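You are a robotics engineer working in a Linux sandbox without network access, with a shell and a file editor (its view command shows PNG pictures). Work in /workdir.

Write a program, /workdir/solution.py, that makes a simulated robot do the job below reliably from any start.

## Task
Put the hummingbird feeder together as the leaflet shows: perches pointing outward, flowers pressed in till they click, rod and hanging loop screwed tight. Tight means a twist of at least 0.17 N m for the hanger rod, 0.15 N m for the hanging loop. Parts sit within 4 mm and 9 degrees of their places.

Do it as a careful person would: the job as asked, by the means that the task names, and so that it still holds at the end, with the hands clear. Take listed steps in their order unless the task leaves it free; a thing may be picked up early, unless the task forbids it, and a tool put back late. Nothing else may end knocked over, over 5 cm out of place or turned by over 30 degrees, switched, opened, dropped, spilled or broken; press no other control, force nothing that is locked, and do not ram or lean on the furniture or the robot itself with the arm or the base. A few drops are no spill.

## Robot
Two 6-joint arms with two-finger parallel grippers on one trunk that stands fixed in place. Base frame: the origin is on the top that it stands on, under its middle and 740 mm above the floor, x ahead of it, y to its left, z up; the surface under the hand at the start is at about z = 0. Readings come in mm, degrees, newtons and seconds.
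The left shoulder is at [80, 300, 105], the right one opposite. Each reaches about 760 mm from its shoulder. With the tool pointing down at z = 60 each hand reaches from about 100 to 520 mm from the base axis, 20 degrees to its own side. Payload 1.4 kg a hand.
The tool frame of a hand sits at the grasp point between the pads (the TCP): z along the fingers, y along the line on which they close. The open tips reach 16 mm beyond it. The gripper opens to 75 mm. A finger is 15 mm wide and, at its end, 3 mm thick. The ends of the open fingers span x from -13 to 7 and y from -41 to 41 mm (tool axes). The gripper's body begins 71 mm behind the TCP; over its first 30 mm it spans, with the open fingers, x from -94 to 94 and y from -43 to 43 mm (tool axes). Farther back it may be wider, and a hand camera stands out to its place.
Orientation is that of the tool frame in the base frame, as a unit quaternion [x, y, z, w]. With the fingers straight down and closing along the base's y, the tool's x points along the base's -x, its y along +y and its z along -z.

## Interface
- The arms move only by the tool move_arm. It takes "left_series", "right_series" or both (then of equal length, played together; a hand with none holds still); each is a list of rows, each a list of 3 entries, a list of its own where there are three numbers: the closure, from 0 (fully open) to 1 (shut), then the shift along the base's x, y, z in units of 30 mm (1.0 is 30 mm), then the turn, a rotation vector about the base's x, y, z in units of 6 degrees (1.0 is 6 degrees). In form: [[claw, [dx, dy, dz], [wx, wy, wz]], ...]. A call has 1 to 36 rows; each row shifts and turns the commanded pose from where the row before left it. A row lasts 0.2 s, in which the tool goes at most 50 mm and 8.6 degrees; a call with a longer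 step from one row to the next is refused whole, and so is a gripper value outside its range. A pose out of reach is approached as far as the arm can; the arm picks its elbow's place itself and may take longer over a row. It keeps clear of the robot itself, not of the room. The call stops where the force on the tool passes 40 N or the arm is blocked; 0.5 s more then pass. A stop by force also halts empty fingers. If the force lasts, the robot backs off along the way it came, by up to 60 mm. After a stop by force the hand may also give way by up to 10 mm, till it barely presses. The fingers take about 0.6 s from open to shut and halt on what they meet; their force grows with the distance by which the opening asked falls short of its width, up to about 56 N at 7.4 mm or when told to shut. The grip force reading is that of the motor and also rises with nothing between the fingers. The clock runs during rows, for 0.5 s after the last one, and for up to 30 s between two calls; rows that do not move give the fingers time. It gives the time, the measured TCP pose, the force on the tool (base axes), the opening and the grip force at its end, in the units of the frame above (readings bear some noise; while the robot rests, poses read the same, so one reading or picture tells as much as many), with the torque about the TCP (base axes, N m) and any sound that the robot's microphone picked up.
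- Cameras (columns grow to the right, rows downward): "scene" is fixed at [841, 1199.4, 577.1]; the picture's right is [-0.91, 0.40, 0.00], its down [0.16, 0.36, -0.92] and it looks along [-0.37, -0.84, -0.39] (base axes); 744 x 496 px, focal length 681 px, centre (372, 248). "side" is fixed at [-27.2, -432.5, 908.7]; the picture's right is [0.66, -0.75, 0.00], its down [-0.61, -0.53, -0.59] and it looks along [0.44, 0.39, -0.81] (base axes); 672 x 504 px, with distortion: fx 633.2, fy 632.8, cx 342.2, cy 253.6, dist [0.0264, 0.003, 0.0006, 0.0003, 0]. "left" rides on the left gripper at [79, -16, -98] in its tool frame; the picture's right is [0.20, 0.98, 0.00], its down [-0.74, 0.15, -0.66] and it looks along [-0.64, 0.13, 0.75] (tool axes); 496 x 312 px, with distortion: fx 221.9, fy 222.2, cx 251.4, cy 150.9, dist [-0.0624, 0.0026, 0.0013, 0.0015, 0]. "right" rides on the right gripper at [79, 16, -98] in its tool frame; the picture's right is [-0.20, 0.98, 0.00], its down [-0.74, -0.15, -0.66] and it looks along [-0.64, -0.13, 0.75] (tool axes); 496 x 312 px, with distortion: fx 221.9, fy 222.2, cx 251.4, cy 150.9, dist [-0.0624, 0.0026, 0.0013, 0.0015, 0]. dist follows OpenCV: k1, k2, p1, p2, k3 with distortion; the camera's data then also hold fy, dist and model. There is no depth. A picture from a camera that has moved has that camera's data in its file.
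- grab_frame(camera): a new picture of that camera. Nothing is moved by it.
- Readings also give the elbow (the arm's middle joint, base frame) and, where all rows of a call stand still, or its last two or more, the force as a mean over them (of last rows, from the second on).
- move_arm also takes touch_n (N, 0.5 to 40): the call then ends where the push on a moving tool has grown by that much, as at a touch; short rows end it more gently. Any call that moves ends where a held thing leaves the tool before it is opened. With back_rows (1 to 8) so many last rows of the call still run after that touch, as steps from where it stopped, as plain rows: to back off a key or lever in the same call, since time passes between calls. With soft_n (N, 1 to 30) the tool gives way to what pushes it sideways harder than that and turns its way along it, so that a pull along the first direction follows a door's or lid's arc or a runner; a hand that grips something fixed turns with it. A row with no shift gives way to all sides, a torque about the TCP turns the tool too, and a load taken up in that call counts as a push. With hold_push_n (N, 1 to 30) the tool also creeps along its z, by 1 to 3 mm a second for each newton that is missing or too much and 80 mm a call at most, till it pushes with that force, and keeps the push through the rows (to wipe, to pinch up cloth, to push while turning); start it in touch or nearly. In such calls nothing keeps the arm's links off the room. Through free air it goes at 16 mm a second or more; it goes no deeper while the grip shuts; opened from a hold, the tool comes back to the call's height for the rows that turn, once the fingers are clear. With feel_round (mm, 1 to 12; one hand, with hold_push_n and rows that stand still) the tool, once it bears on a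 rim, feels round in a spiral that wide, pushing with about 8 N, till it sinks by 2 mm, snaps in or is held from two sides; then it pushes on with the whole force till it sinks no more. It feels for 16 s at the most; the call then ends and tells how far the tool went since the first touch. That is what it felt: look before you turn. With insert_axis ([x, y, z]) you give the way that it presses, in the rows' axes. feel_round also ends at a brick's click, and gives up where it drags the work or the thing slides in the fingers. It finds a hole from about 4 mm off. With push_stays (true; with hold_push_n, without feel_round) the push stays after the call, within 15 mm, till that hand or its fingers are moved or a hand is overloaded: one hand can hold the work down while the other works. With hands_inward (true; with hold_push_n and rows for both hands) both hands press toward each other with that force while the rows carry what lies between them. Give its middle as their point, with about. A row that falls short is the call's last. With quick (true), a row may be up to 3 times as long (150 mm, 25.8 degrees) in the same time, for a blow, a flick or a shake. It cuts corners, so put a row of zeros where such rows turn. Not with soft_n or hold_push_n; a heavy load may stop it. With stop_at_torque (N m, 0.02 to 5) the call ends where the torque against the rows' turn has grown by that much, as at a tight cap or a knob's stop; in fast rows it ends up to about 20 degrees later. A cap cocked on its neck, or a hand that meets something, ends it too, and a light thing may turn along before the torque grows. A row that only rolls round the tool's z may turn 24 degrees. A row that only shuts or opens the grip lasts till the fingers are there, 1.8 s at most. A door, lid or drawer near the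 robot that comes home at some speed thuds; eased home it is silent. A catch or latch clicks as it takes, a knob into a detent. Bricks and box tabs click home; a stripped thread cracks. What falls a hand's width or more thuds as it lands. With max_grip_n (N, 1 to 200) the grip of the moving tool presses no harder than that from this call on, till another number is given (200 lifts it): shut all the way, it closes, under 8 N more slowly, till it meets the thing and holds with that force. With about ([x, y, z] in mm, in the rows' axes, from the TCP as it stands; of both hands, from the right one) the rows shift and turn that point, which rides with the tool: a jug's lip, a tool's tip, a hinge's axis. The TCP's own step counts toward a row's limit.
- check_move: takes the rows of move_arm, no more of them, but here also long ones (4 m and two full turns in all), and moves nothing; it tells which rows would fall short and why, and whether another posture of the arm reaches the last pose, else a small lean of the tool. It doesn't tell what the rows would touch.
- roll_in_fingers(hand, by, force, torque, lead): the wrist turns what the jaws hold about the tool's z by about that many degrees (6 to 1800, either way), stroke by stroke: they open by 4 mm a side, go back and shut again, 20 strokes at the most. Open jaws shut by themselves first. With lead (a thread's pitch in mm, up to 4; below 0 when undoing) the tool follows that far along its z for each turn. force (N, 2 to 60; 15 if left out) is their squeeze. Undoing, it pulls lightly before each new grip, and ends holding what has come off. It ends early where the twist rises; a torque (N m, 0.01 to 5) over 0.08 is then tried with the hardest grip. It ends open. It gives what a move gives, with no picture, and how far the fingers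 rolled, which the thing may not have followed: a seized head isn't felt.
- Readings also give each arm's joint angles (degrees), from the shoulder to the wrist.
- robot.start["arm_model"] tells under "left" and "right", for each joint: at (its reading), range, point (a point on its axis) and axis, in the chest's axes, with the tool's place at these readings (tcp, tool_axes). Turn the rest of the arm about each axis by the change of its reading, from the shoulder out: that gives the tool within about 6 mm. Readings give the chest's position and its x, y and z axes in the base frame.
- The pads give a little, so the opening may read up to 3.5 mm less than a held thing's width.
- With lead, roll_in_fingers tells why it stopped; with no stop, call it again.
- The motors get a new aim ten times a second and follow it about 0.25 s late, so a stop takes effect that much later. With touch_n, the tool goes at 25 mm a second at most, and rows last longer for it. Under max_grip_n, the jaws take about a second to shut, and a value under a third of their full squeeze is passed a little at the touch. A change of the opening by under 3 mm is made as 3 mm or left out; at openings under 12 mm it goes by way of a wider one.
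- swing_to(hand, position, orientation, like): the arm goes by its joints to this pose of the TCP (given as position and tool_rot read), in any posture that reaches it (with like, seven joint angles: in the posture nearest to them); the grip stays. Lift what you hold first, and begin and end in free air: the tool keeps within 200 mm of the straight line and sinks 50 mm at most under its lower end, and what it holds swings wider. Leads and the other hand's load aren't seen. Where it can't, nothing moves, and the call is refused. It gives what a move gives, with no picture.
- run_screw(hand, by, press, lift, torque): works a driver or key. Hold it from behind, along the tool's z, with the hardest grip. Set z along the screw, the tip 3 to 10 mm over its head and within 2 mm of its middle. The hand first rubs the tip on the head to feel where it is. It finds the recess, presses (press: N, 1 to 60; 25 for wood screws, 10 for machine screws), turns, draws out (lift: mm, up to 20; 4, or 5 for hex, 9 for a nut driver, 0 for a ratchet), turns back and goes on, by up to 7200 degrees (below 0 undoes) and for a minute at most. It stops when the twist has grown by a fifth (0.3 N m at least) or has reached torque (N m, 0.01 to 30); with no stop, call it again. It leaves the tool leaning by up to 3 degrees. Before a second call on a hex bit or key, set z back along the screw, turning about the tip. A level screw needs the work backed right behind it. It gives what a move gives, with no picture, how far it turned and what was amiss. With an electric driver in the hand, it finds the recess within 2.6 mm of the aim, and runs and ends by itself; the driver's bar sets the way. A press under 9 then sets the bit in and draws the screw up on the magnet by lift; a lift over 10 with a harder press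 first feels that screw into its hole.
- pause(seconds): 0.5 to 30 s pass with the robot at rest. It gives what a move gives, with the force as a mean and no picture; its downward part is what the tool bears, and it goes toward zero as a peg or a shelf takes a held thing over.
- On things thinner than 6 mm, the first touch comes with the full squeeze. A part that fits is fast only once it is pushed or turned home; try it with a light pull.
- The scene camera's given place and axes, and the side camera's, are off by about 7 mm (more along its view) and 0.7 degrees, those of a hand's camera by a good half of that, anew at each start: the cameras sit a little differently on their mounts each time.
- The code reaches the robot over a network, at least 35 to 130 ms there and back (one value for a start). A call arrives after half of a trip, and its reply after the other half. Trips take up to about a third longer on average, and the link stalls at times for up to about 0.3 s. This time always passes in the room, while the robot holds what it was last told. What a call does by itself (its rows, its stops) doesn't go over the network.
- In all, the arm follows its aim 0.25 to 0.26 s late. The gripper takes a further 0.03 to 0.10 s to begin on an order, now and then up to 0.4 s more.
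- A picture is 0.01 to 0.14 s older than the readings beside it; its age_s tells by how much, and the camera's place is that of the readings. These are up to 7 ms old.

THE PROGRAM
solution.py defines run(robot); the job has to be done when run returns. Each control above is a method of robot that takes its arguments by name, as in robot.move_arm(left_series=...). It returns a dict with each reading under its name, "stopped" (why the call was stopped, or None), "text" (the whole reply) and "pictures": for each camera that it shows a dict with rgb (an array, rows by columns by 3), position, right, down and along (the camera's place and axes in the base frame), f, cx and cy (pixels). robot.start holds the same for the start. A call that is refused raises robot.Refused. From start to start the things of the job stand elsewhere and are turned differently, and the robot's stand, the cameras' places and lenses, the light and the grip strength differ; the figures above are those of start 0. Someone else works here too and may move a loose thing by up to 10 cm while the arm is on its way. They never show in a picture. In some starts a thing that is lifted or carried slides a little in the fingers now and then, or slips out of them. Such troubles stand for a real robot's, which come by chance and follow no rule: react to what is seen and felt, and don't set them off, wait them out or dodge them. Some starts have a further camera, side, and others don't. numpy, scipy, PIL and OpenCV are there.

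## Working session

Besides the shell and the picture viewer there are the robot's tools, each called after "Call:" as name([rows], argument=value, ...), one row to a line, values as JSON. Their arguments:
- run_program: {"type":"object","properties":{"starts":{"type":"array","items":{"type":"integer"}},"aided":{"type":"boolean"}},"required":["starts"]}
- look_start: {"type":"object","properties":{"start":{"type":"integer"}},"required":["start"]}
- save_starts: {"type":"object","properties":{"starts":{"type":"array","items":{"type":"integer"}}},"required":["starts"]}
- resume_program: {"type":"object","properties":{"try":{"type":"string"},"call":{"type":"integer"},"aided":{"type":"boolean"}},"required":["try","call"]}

Start 0 reads:
clock: 0.0
left_position: [397.3, 294.4, 114.2]
left_tool_rot: [-0.002, 1.0, -0.006, -0.007]
left_wrist_force: [0.3, 0.4, -0.4]
left_ft_torque: [-0.03, 0.02, 0.0]
left_grip_width: 75.0
left_grasp_force: 0.0
left_joint angles: [0.5, 25.2, 0.0, 76.3, 79.3, 89.3, 0.7]
left_elbow: [191.9, 299.1, 343.9]
right_position: [398.2, -295.0, 122.1]
right_tool_rot: [-0.004, 1.0, 0.006, -0.01]
right_wrist_force: [-1.6, 0.8, -0.5]
right_ft_torque: [-0.04, -0.01, -0.04]
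right_grip_width: 75.0
right_grasp_force: 0.1
right_joint angles: [0.5, 25.9, 0.0, 73.5, 81.7, 89.3, 0.0]
right_elbow: [195.1, -298.9, 341.9]
chest position: [-0.0, -0.1, 105.0]
chest axes: [[1.0, 0.0, 0.0], [0.0, 1.0, 0.0], [0.0, 0.0, 1.0]]
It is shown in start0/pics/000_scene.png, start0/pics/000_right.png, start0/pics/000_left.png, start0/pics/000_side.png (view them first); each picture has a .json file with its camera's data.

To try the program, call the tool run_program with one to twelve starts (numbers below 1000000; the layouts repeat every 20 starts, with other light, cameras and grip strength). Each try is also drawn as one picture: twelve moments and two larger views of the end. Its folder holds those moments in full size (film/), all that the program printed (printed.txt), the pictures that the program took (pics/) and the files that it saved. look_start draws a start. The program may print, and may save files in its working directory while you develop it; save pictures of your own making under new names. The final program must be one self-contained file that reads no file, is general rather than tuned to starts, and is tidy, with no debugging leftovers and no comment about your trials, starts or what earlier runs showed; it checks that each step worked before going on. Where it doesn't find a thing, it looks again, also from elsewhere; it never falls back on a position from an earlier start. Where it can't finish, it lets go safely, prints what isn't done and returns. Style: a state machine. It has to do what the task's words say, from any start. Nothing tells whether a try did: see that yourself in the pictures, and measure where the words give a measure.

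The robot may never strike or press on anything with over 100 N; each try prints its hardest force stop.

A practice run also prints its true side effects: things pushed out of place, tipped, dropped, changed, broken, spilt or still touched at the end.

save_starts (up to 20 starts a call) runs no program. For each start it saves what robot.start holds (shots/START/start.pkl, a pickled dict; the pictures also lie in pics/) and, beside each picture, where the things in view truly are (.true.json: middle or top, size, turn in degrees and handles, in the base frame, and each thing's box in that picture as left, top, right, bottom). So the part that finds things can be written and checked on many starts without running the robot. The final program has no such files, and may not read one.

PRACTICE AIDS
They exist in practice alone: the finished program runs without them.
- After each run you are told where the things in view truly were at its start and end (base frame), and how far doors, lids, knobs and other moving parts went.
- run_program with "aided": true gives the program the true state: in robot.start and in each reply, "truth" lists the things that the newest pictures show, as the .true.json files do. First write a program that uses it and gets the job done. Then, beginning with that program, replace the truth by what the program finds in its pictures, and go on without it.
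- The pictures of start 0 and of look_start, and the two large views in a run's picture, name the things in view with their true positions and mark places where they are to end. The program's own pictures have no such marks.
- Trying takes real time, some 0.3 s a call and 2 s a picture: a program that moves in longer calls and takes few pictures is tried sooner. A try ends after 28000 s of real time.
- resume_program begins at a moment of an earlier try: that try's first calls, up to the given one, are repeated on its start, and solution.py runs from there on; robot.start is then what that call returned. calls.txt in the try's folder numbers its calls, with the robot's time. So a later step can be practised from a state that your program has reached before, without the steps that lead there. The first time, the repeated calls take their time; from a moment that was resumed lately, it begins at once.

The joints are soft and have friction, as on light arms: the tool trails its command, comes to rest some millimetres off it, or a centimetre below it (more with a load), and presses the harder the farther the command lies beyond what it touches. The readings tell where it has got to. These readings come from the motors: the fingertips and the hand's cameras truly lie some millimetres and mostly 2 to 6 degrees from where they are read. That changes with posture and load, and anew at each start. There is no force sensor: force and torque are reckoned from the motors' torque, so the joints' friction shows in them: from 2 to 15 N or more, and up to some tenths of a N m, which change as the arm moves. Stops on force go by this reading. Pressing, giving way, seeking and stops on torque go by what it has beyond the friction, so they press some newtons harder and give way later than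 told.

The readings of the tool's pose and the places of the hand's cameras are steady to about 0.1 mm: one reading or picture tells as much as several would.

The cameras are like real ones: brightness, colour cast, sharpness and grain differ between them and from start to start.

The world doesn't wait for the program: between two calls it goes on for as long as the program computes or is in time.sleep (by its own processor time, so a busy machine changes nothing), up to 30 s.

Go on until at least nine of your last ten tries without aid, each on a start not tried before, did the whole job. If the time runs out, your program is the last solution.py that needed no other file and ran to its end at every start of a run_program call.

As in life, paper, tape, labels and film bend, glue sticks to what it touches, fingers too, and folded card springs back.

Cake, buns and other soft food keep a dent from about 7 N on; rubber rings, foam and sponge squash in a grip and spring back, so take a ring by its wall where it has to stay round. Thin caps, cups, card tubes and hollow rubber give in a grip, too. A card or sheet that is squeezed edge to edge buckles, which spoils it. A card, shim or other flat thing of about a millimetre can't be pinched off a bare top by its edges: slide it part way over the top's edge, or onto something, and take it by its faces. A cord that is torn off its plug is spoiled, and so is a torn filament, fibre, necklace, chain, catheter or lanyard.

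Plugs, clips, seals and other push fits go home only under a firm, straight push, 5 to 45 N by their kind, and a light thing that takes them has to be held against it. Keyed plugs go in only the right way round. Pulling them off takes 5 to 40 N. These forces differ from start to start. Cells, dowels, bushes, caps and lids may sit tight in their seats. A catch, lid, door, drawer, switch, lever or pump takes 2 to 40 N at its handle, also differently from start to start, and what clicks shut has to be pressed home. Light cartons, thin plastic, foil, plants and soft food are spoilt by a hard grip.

```bash
cd /workdir; ls -laR . | head -50; nproc; free -g; python3 -V; pip list 2>/dev/null
```

```text
.:
total 16
drwxr-xr-x  4 agent agent 4096 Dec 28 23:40 .
drwxr-xr-x 22 root  root  4096 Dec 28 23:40 ..
drwxr-xr-x  2 agent agent 4096 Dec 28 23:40 pics
drwxr-xr-x  3 agent agent 4096 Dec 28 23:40 start0

./pics:
total 8
drwxr-xr-x 2 agent agent 4096 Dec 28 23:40 .
drwxr-xr-x 4 agent agent 4096 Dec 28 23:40 ..

./start0:
total 12
drwxr-xr-x 3 agent agent 4096 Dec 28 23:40 .
drwxr-xr-x 4 agent agent 4096 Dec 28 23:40 ..
drwxr-xr-x 2 agent agent 4096 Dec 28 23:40 pics

./start0/pics:
total 1432
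drwxr-xr-x 2 agent agent   4096 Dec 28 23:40 .
drwxr-xr-x 3 agent agent   4096 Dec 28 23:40 ..
-rw-r--r-- 1 agent agent    272 Jan  1  1970 000_left.json
-rw-r--r-- 1 agent agent 186505 Jan  1  1970 000_left.png
-rw-r--r-- 1 agent agent    275 Jan  1  1970 000_right.json
-rw-r--r-- 1 agent agent 200237 Jan  1  1970 000_right.png
-rw-r--r-- 1 agent agent    195 Jan  1  1970 000_scene.json
-rw-r--r-- 1 agent agent 526339 Jan  1  1970 000_scene.png
-rw-r--r-- 1 agent agent    271 Jan  1  1970 000_side.json
-rw-r--r-- 1 agent agent 520513 Jan  1  1970 000_side.png
2
               total        used        free      shared  buff/cache   available
Mem:               3           0           3           0           0           3
Swap:              0           0           0
Python 3.13.15
```

View /workdir/start0/pics/000_scene.png

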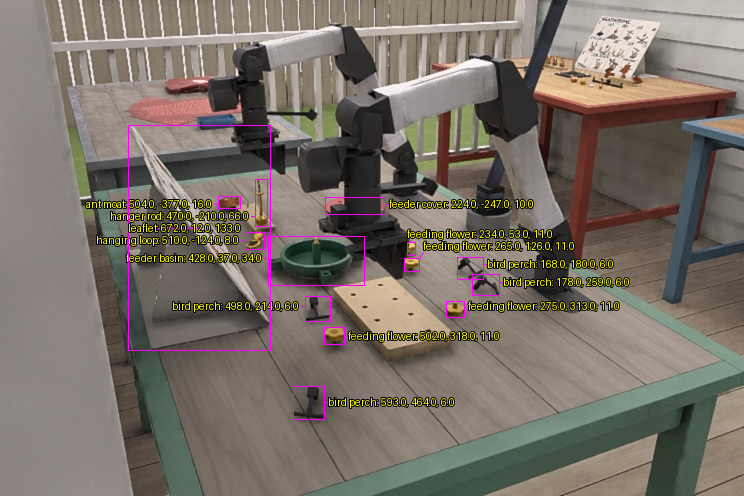

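View /workdir/start0/pics/000_right.png

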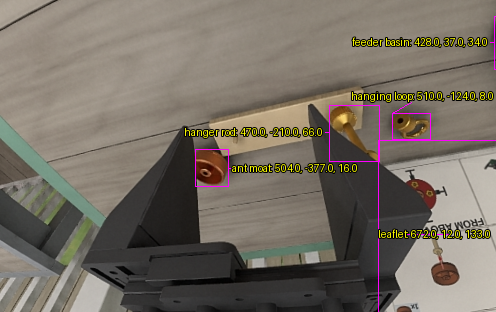

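View /workdir/start0/pics/000_left.png

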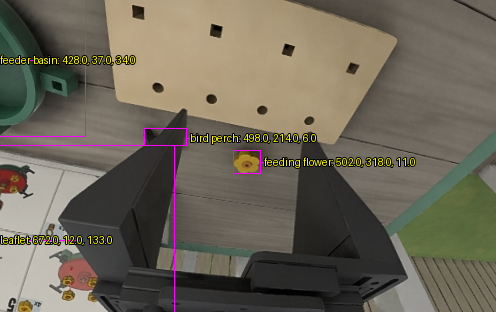

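View /workdir/start0/pics/000_side.png

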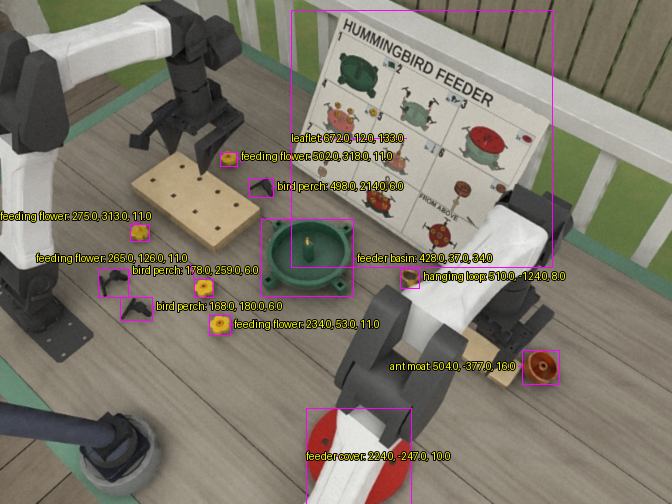

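Call:
save_starts(starts=[0,1,2,3,4,5,6,7,8,9,10,11,12,13,14,15,16,17,18,19])

```text
shots/0: start.pkl, pics/000_scene.true.json, pics/000_right.true.json, pics/000_left.true.json, pics/000_side.true.json
shots/1: start.pkl, pics/000_scene.true.json, pics/000_right.true.json, pics/000_left.true.json, pics/000_side.true.json
shots/2: start.pkl, pics/000_scene.true.json, pics/000_right.true.json, pics/000_left.true.json, pics/000_side.true.json
shots/3: start.pkl, pics/000_scene.true.json, pics/000_right.true.json, pics/000_left.true.json, pics/000_side.true.json
shots/4: start.pkl, pics/000_scene.true.json, pics/000_right.true.json, pics/000_left.true.json, pics/000_side.true.json
shots/5: start.pkl, pics/000_scene.true.json, pics/000_right.true.json, pics/000_left.true.json, pics/000_side.true.json
shots/6: start.pkl, pics/000_scene.true.json, pics/000_right.true.json, pics/000_left.true.json, pics/000_side.true.json
shots/7: start.pkl, pics/000_scene.true.json, pics/000_right.true.json, pics/000_left.true.json, pics/000_side.true.json
shots/8: start.pkl, pics/000_scene.true.json, pics/000_right.true.json, pics/000_left.true.json, pics/000_side.true.json
shots/9: start.pkl, pics/000_scene.true.json, pics/000_right.true.json, pics/000_left.true.json, pics/000_side.true.json
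shots/10: start.pkl, pics/000_scene.true.json, pics/000_right.true.json, pics/000_left.true.json, pics/000_side.true.json
shots/11: start.pkl, pics/000_scene.true.json, pics/000_right.true.json, pics/000_left.true.json, pics/000_side.true.json
shots/12: start.pkl, pics/000_scene.true.json, pics/000_right.true.json, pics/000_left.true.json, pics/000_side.true.json
shots/13: start.pkl, pics/000_scene.true.json, pics/000_right.true.json, pics/000_left.true.json, pics/000_side.true.json
shots/14: start.pkl, pics/000_scene.true.json, pics/000_right.true.json, pics/000_left.true.json, pics/000_side.true.json
shots/15: start.pkl, pics/000_scene.true.json, pics/000_right.true.json, pics/000_left.true.json, pics/000_side.true.json
shots/16: start.pkl, pics/000_scene.true.json, pics/000_right.true.json, pics/000_left.true.json, pics/000_side.true.json
shots/17: start.pkl, pics/000_scene.true.json, pics/000_right.true.json, pics/000_left.true.json, pics/000_side.true.json
shots/18: start.pkl, pics/000_scene.true.json, pics/000_right.true.json, pics/000_left.true.json, pics/000_side.true.json
shots/19: start.pkl, pics/000_scene.true.json, pics/000_right.true.json, pics/000_left.true.json, pics/000_side.true.json
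```

```bash
cd /workdir; for f in start0/pics/*.json; do echo $f; cat $f; echo; done; python3 -c "
import numpy, scipy, PIL, cv2
print(numpy.__version__, scipy.__version__, PIL.__version__, cv2.__version__)"; python3 -c "import matplotlib; print(matplotlib.__version__)"; python3 -c "import mujoco"; python3 -c "import torch"; python3 -c "import sklearn"; which gcc g++ cc clang
```

```text
start0/pics/000_left.json
{"position": [319.8, 279.9, 213.7], "right": [-0.206, 0.9785, -0.0097], "down": [0.7471, 0.1636, 0.6443], "along": [0.632, 0.1254, -0.7648], "f": 221.9, "cx": 251.4, "cy": 150.9, "fy": 222.2, "dist": [-0.0624, 0.0026, 0.0013, 0.0015, 0], "model": "radial", "age_s": 0.044}
start0/pics/000_right.json
{"position": [320.6, -280.5, 222.6], "right": [0.1957, 0.9807, 0.0067], "down": [0.7522, -0.1545, 0.6406], "along": [0.6292, -0.1202, -0.7678], "f": 221.9, "cx": 251.4, "cy": 150.9, "fy": 222.2, "dist": [-0.0624, 0.0026, 0.0013, 0.0015, 0], "model": "radial", "age_s": 0.019}
start0/pics/000_scene.json
{"position": [841.0, 1199.4, 577.1], "right": [-0.9146, 0.4043, 0.0], "down": [0.1572, 0.3556, -0.9213], "along": [-0.3725, -0.8427, -0.3887], "f": 681.4, "cx": 372.0, "cy": 248.0, "age_s": 0.04}
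start0/pics/000_side.json
{"position": [-27.2, -432.5, 908.7], "right": [0.6574, -0.7535, 0.0], "down": [-0.6085, -0.5309, -0.5899], "along": [0.4445, 0.3878, -0.8075], "f": 633.2, "cx": 342.2, "cy": 253.6, "fy": 632.8, "dist": [0.0264, 0.003, 0.0006, 0.0003, 0], "model": "radial", "age_s": 0.09}
2.3.5 1.16.1 12.3.0 4.12.0Traceback (most recent call last):
  File "<string>", line 1, in <module>
    import matplotlib; print(matplotlib.__version__)
    ^^^^^^^^^^^^^^^^^
ModuleNotFoundError: No module named 'matplotlib'
Traceback (most recent call last):
  File "<string>", line 1, in <module>
    import torch
ModuleNotFoundError: No module named 'torch'
Traceback (most recent call last):
  File "<string>", line 1, in <module>
    import sklearn
ModuleNotFoundError: No module named 'sklearn'
which: no gcc in (/usr/local/sbin:/usr/local/bin:/usr/sbin:/usr/bin:/sbin:/bin)
which: no g++ in (/usr/local/sbin:/usr/local/bin:/usr/sbin:/usr/bin:/sbin:/bin)
which: no cc in (/usr/local/sbin:/usr/local/bin:/usr/sbin:/usr/bin:/sbin:/bin)
which: no clang in (/usr/local/sbin:/usr/local/bin:/usr/sbin:/usr/bin:/sbin:/bin)
```

```bash
cd /workdir; ls shots/0 shots/0/pics; python3 -c "
import pickle, json
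d=pickle.load(open('shots/0/start.pkl','rb'))
for k,v in d.items():
    if k=='pictures':
        for c,p in v.items(): print(c,{a:(b.shape if a=='rgb' else b) for a,b in p.items()})
    else: print(k,':',v)
"; cat shots/0/pics/000_scene.true.json
```

```text
shots/0:
pics
start.pkl

shots/0/pics:
000_left.json
000_left.png
000_left.true.json
000_right.json
000_right.png
000_right.true.json
000_scene.json
000_scene.png
000_scene.true.json
000_side.json
000_side.png
000_side.true.json
stopped : None
text : clock: 0.0
left_position: [397.3, 294.4, 114.2]
left_tool_rot: [-0.002, 1.0, -0.006, -0.007]
left_wrist_force: [0.3, 0.4, -0.4]
left_ft_torque: [-0.03, 0.02, 0.0]
left_grip_width: 75.0
left_grasp_force: 0.0
left_joint angles: [0.5, 25.2, 0.0, 76.3, 79.3, 89.3, 0.7]
left_elbow: [191.9, 299.1, 343.9]
right_position: [398.2, -295.0, 122.1]
right_tool_rot: [-0.004, 1.0, 0.006, -0.01]
right_wrist_force: [-1.6, 0.8, -0.5]
right_ft_torque: [-0.04, -0.01, -0.04]
right_grip_width: 75.0
right_grasp_force: 0.1
right_joint angles: [0.5, 25.9, 0.0, 73.5, 81.7, 89.3, 0.0]
right_elbow: [195.1, -298.9, 341.9]
chest position: [-0.0, -0.1, 105.0]
chest axes: [[1.0, 0.0, 0.0], [0.0, 1.0, 0.0], [0.0, 0.0, 1.0]]
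clock : 0.0
left_position : [397.3, 294.4, 114.2]
left_tool_rot : [-0.002, 1.0, -0.006, -0.007]
left_wrist_force : [0.3, 0.4, -0.4]
left_ft_torque : [-0.03, 0.02, 0.0]
left_grip_width : 75.0
left_grasp_force : 0.0
left_joint angles : [0.5, 25.2, 0.0, 76.3, 79.3, 89.3, 0.7]
left_elbow : [191.9, 299.1, 343.9]
right_position : [398.2, -295.0, 122.1]
right_tool_rot : [-0.004, 1.0, 0.006, -0.01]
right_wrist_force : [-1.6, 0.8, -0.5]
right_ft_torque : [-0.04, -0.01, -0.04]
right_grip_width : 75.0
right_grasp_force : 0.1
right_joint angles : [0.5, 25.9, 0.0, 73.5, 81.7, 89.3, 0.0]
right_elbow : [195.1, -298.9, 341.9]
chest position : [-0.0, -0.1, 105.0]
chest axes : [[1.0, 0.0, 0.0], [0.0, 1.0, 0.0], [0.0, 0.0, 1.0]]
scene {'position': array([ 841. , 1199.4,  577.1]), 'right': array([-0.9146,  0.4043,  0.    ]), 'down': array([ 0.1572,  0.3556, -0.9213]), 'along': array([-0.3725, -0.8427, -0.3887]), 'f': 681.4, 'cx': 372.0, 'cy': 248.0, 'age_s': 0.04, 'rgb': (496, 744, 3)}
right {'position': array([ 320.6, -280.5,  222.6]), 'right': array([0.1957, 0.9807, 0.0067]), 'down': array([ 0.7522, -0.1545,  0.6406]), 'along': array([ 0.6292, -0.1202, -0.7678]), 'f': 221.9, 'cx': 251.4, 'cy': 150.9, 'fy': 222.2, 'dist': array([-0.0624,  0.0026,  0.0013,  0.0015,  0.    ]), 'model': 'radial', 'age_s': 0.019, 'rgb': (312, 496, 3)}
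left {'position': array([319.8, 279.9, 213.7]), 'right': array([-0.206 ,  0.9785, -0.0097]), 'down': array([0.7471, 0.1636, 0.6443]), 'along': array([ 0.632 ,  0.1254, -0.7648]), 'f': 221.9, 'cx': 251.4, 'cy': 150.9, 'fy': 222.2, 'dist': array([-0.0624,  0.0026,  0.0013,  0.0015,  0.    ]), 'model': 'radial', 'age_s': 0.044, 'rgb': (312, 496, 3)}
side {'position': array([ -27.2, -432.5,  908.7]), 'right': array([ 0.6574, -0.7535,  0.    ]), 'down': array([-0.6085, -0.5309, -0.5899]), 'along': array([ 0.4445,  0.3878, -0.8075]), 'f': 633.2, 'cx': 342.2, 'cy': 253.6, 'fy': 632.8, 'dist': array([0.0264, 0.003 , 0.0006, 0.0003, 0.    ]), 'model': 'radial', 'age_s': 0.09, 'rgb': (504, 672, 3)}
arm_model : {'left': {'at': [0.49, 25.2, 0.0, 76.31, 79.27, 89.29, 0.72], 'range': [[-148.0, 173.0], [-88.0, 118.0], [0.0, 0.0], [2.0, 175.0], [-88.0, 88.0], [2.0, 178.0], [-118.0, 118.0]], 'point': [[60.0, 300.0, -40.9], [80.0, 299.8, 0.0], [80.0, 299.8, 0.0], [192.4, 298.9, 238.9], [444.4, 296.7, 248.8], [482.9, 296.4, 174.3], [442.9, 296.3, 139.5]], 'axis': [[0.0, 0.0, -1.0], [0.0085, 1.0, 0.0], [0.0, 0.0, 0.0], [0.0085, 1.0, 0.0], [0.0085, 1.0, 0.0], [0.9999, -0.0085, -0.0136], [0.0137, 0.0123, 0.9998]], 'slides': [False, False, False, False, False, False, False], 'tcp': [397.1, 294.5, 9.2], 'tool_axes': [[-0.9999, -0.004, 0.0138], [-0.0042, 0.9999, -0.0123], [-0.0137, -0.0123, -0.9998]]}, 'right': {'at': [0.5, 25.92, 0.0, 73.55, 81.65, 89.34, 0.0], 'range': [[-148.0, 173.0], [-88.0, 118.0], [0.0, 0.0], [2.0, 175.0], [-88.0, 88.0], [2.0, 178.0], [-118.0, 118.0]], 'point': [[60.0, -300.0, -40.9], [80.0, -299.8, 0.0], [80.0, -299.8, 0.0], [195.4, -298.8, 237.5], [446.9, -296.6, 256.4], [485.0, -296.3, 181.6], [444.8, -296.2, 147.1]], 'axis': [[0.0, 0.0, 1.0], [-0.0087, 1.0, 0.0], [0.0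, 0.0, 0.0], [-0.0087, 1.0, 0.0], [-0.0087, 1.0, 0.0], [-0.9998, -0.0087, 0.0196], [-0.0197, 0.0113, -0.9997]], 'slides': [False, False, False, False, False, False, False], 'tcp': [398.2, -295.1, 17.0], 'tool_axes': [[-0.9998, -0.0087, 0.0196], [-0.0084, 0.9999, 0.0114], [-0.0197, 0.0113, -0.9997]]}}
{"time_s": 0.0, "things": [{"name": "feeder basin", "centre": [428.0, 37.0, 34.0], "size": [190.0, 190.0, 68.0], "yaw": -9.0, "tilt": 0, "foot_top_z": [0.0, 68.0], "box": [268, 236, 364, 285]}, {"name": "feeder cover", "centre": [224.0, -247.0, 10.0], "size": [149.0, 149.0, 20.0], "yaw": -66.0, "tilt": 0, "foot_top_z": [0.0, 20.0], "box": [325, 197, 385, 214]}, {"name": "bird perch", "centre": [593.0, 464.0, 6.0], "size": [42.0, 42.0, 31.0], "yaw": 56.0, "tilt": 37, "foot_top_z": [-19.0, 31.0], "box": [293, 386, 324, 419]}, {"name": "bird perch", "centre": [498.0, 214.0, 6.0], "size": [42.0, 42.0, 31.0], "yaw": 81.0, "tilt": 37, "foot_top_z": [-19.0, 31.0], "box": [305, 296, 330, 321]}, {"name": "bird perch", "centre": [168.0, 180.0, 6.0], "size": [42.0, 42.0, 31.0], "yaw": 112.0, "tilt": 37, "foot_top_z": [-19.0, 31.0], "box": [457, 257, 483, 279]}, {"name": "bird perch", "centre": [178.0, 259.0, 6.0], "size": [42.0, 42.0, 31.0], "yaw": 154.0, "tilt": 37, "foot_top_z": [-19.0, 31.0], "box": [472, 274, 499, 295]}, {"name": "ant moat", "centre": [504.0, -377.0, 16.0], "size": [50.0, 50.0, 20.0], "yaw": 89.0, "tilt": 15, "foot_top_z": [-2.0, 34.0], "box": [218, 196, 240, 208]}, {"name": "feeding flower", "centre": [265.0, 126.0, 11.0], "size": [31.0, 31.0, 21.0], "yaw": -150.0, "tilt": 0, "foot_top_z": [0.0, 21.0], "box": [404, 258, 419, 271]}, {"name": "feeding flower", "centre": [234.0, 53.0, 11.0], "size": [31.0, 31.0, 21.0], "yaw": -84.0, "tilt": 0, "foot_top_z": [0.0, 21.0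], "box": [407, 242, 415, 255]}, {"name": "feeding flower", "centre": [502.0, 318.0, 11.0], "size": [31.0, 31.0, 21.0], "yaw": -155.0, "tilt": 0, "foot_top_z": [0.0, 21.0], "box": [324, 327, 344, 344]}, {"name": "feeding flower", "centre": [275.0, 313.0, 11.0], "size": [31.0, 31.0, 21.0], "yaw": -56.0, "tilt": 180, "foot_top_z": [0.0, 21.0], "box": [446, 301, 464, 317]}, {"name": "hanger rod", "centre": [470.0, -210.0, 66.0], "size": [24.0, 24.0, 107.0], "yaw": -90.0, "tilt": 0, "foot_top_z": [12.0, 119.0], "box": [255, 179, 267, 226]}, {"name": "hanging loop", "centre": [510.0, -124.0, 8.0], "size": [34.0, 20.0, 51.0], "yaw": 135.0, "tilt": 101, "foot_top_z": [-10.0, 25.0], "box": [245, 232, 264, 249]}, {"name": "leaflet", "centre": [672.0, 12.0, 133.0], "size": [420.0, 193.0, 265.0], "yaw": -92.0, "tilt": 0, "foot_top_z": [0.0, 265.0], "box": [128, 125, 270, 350]}]}
```

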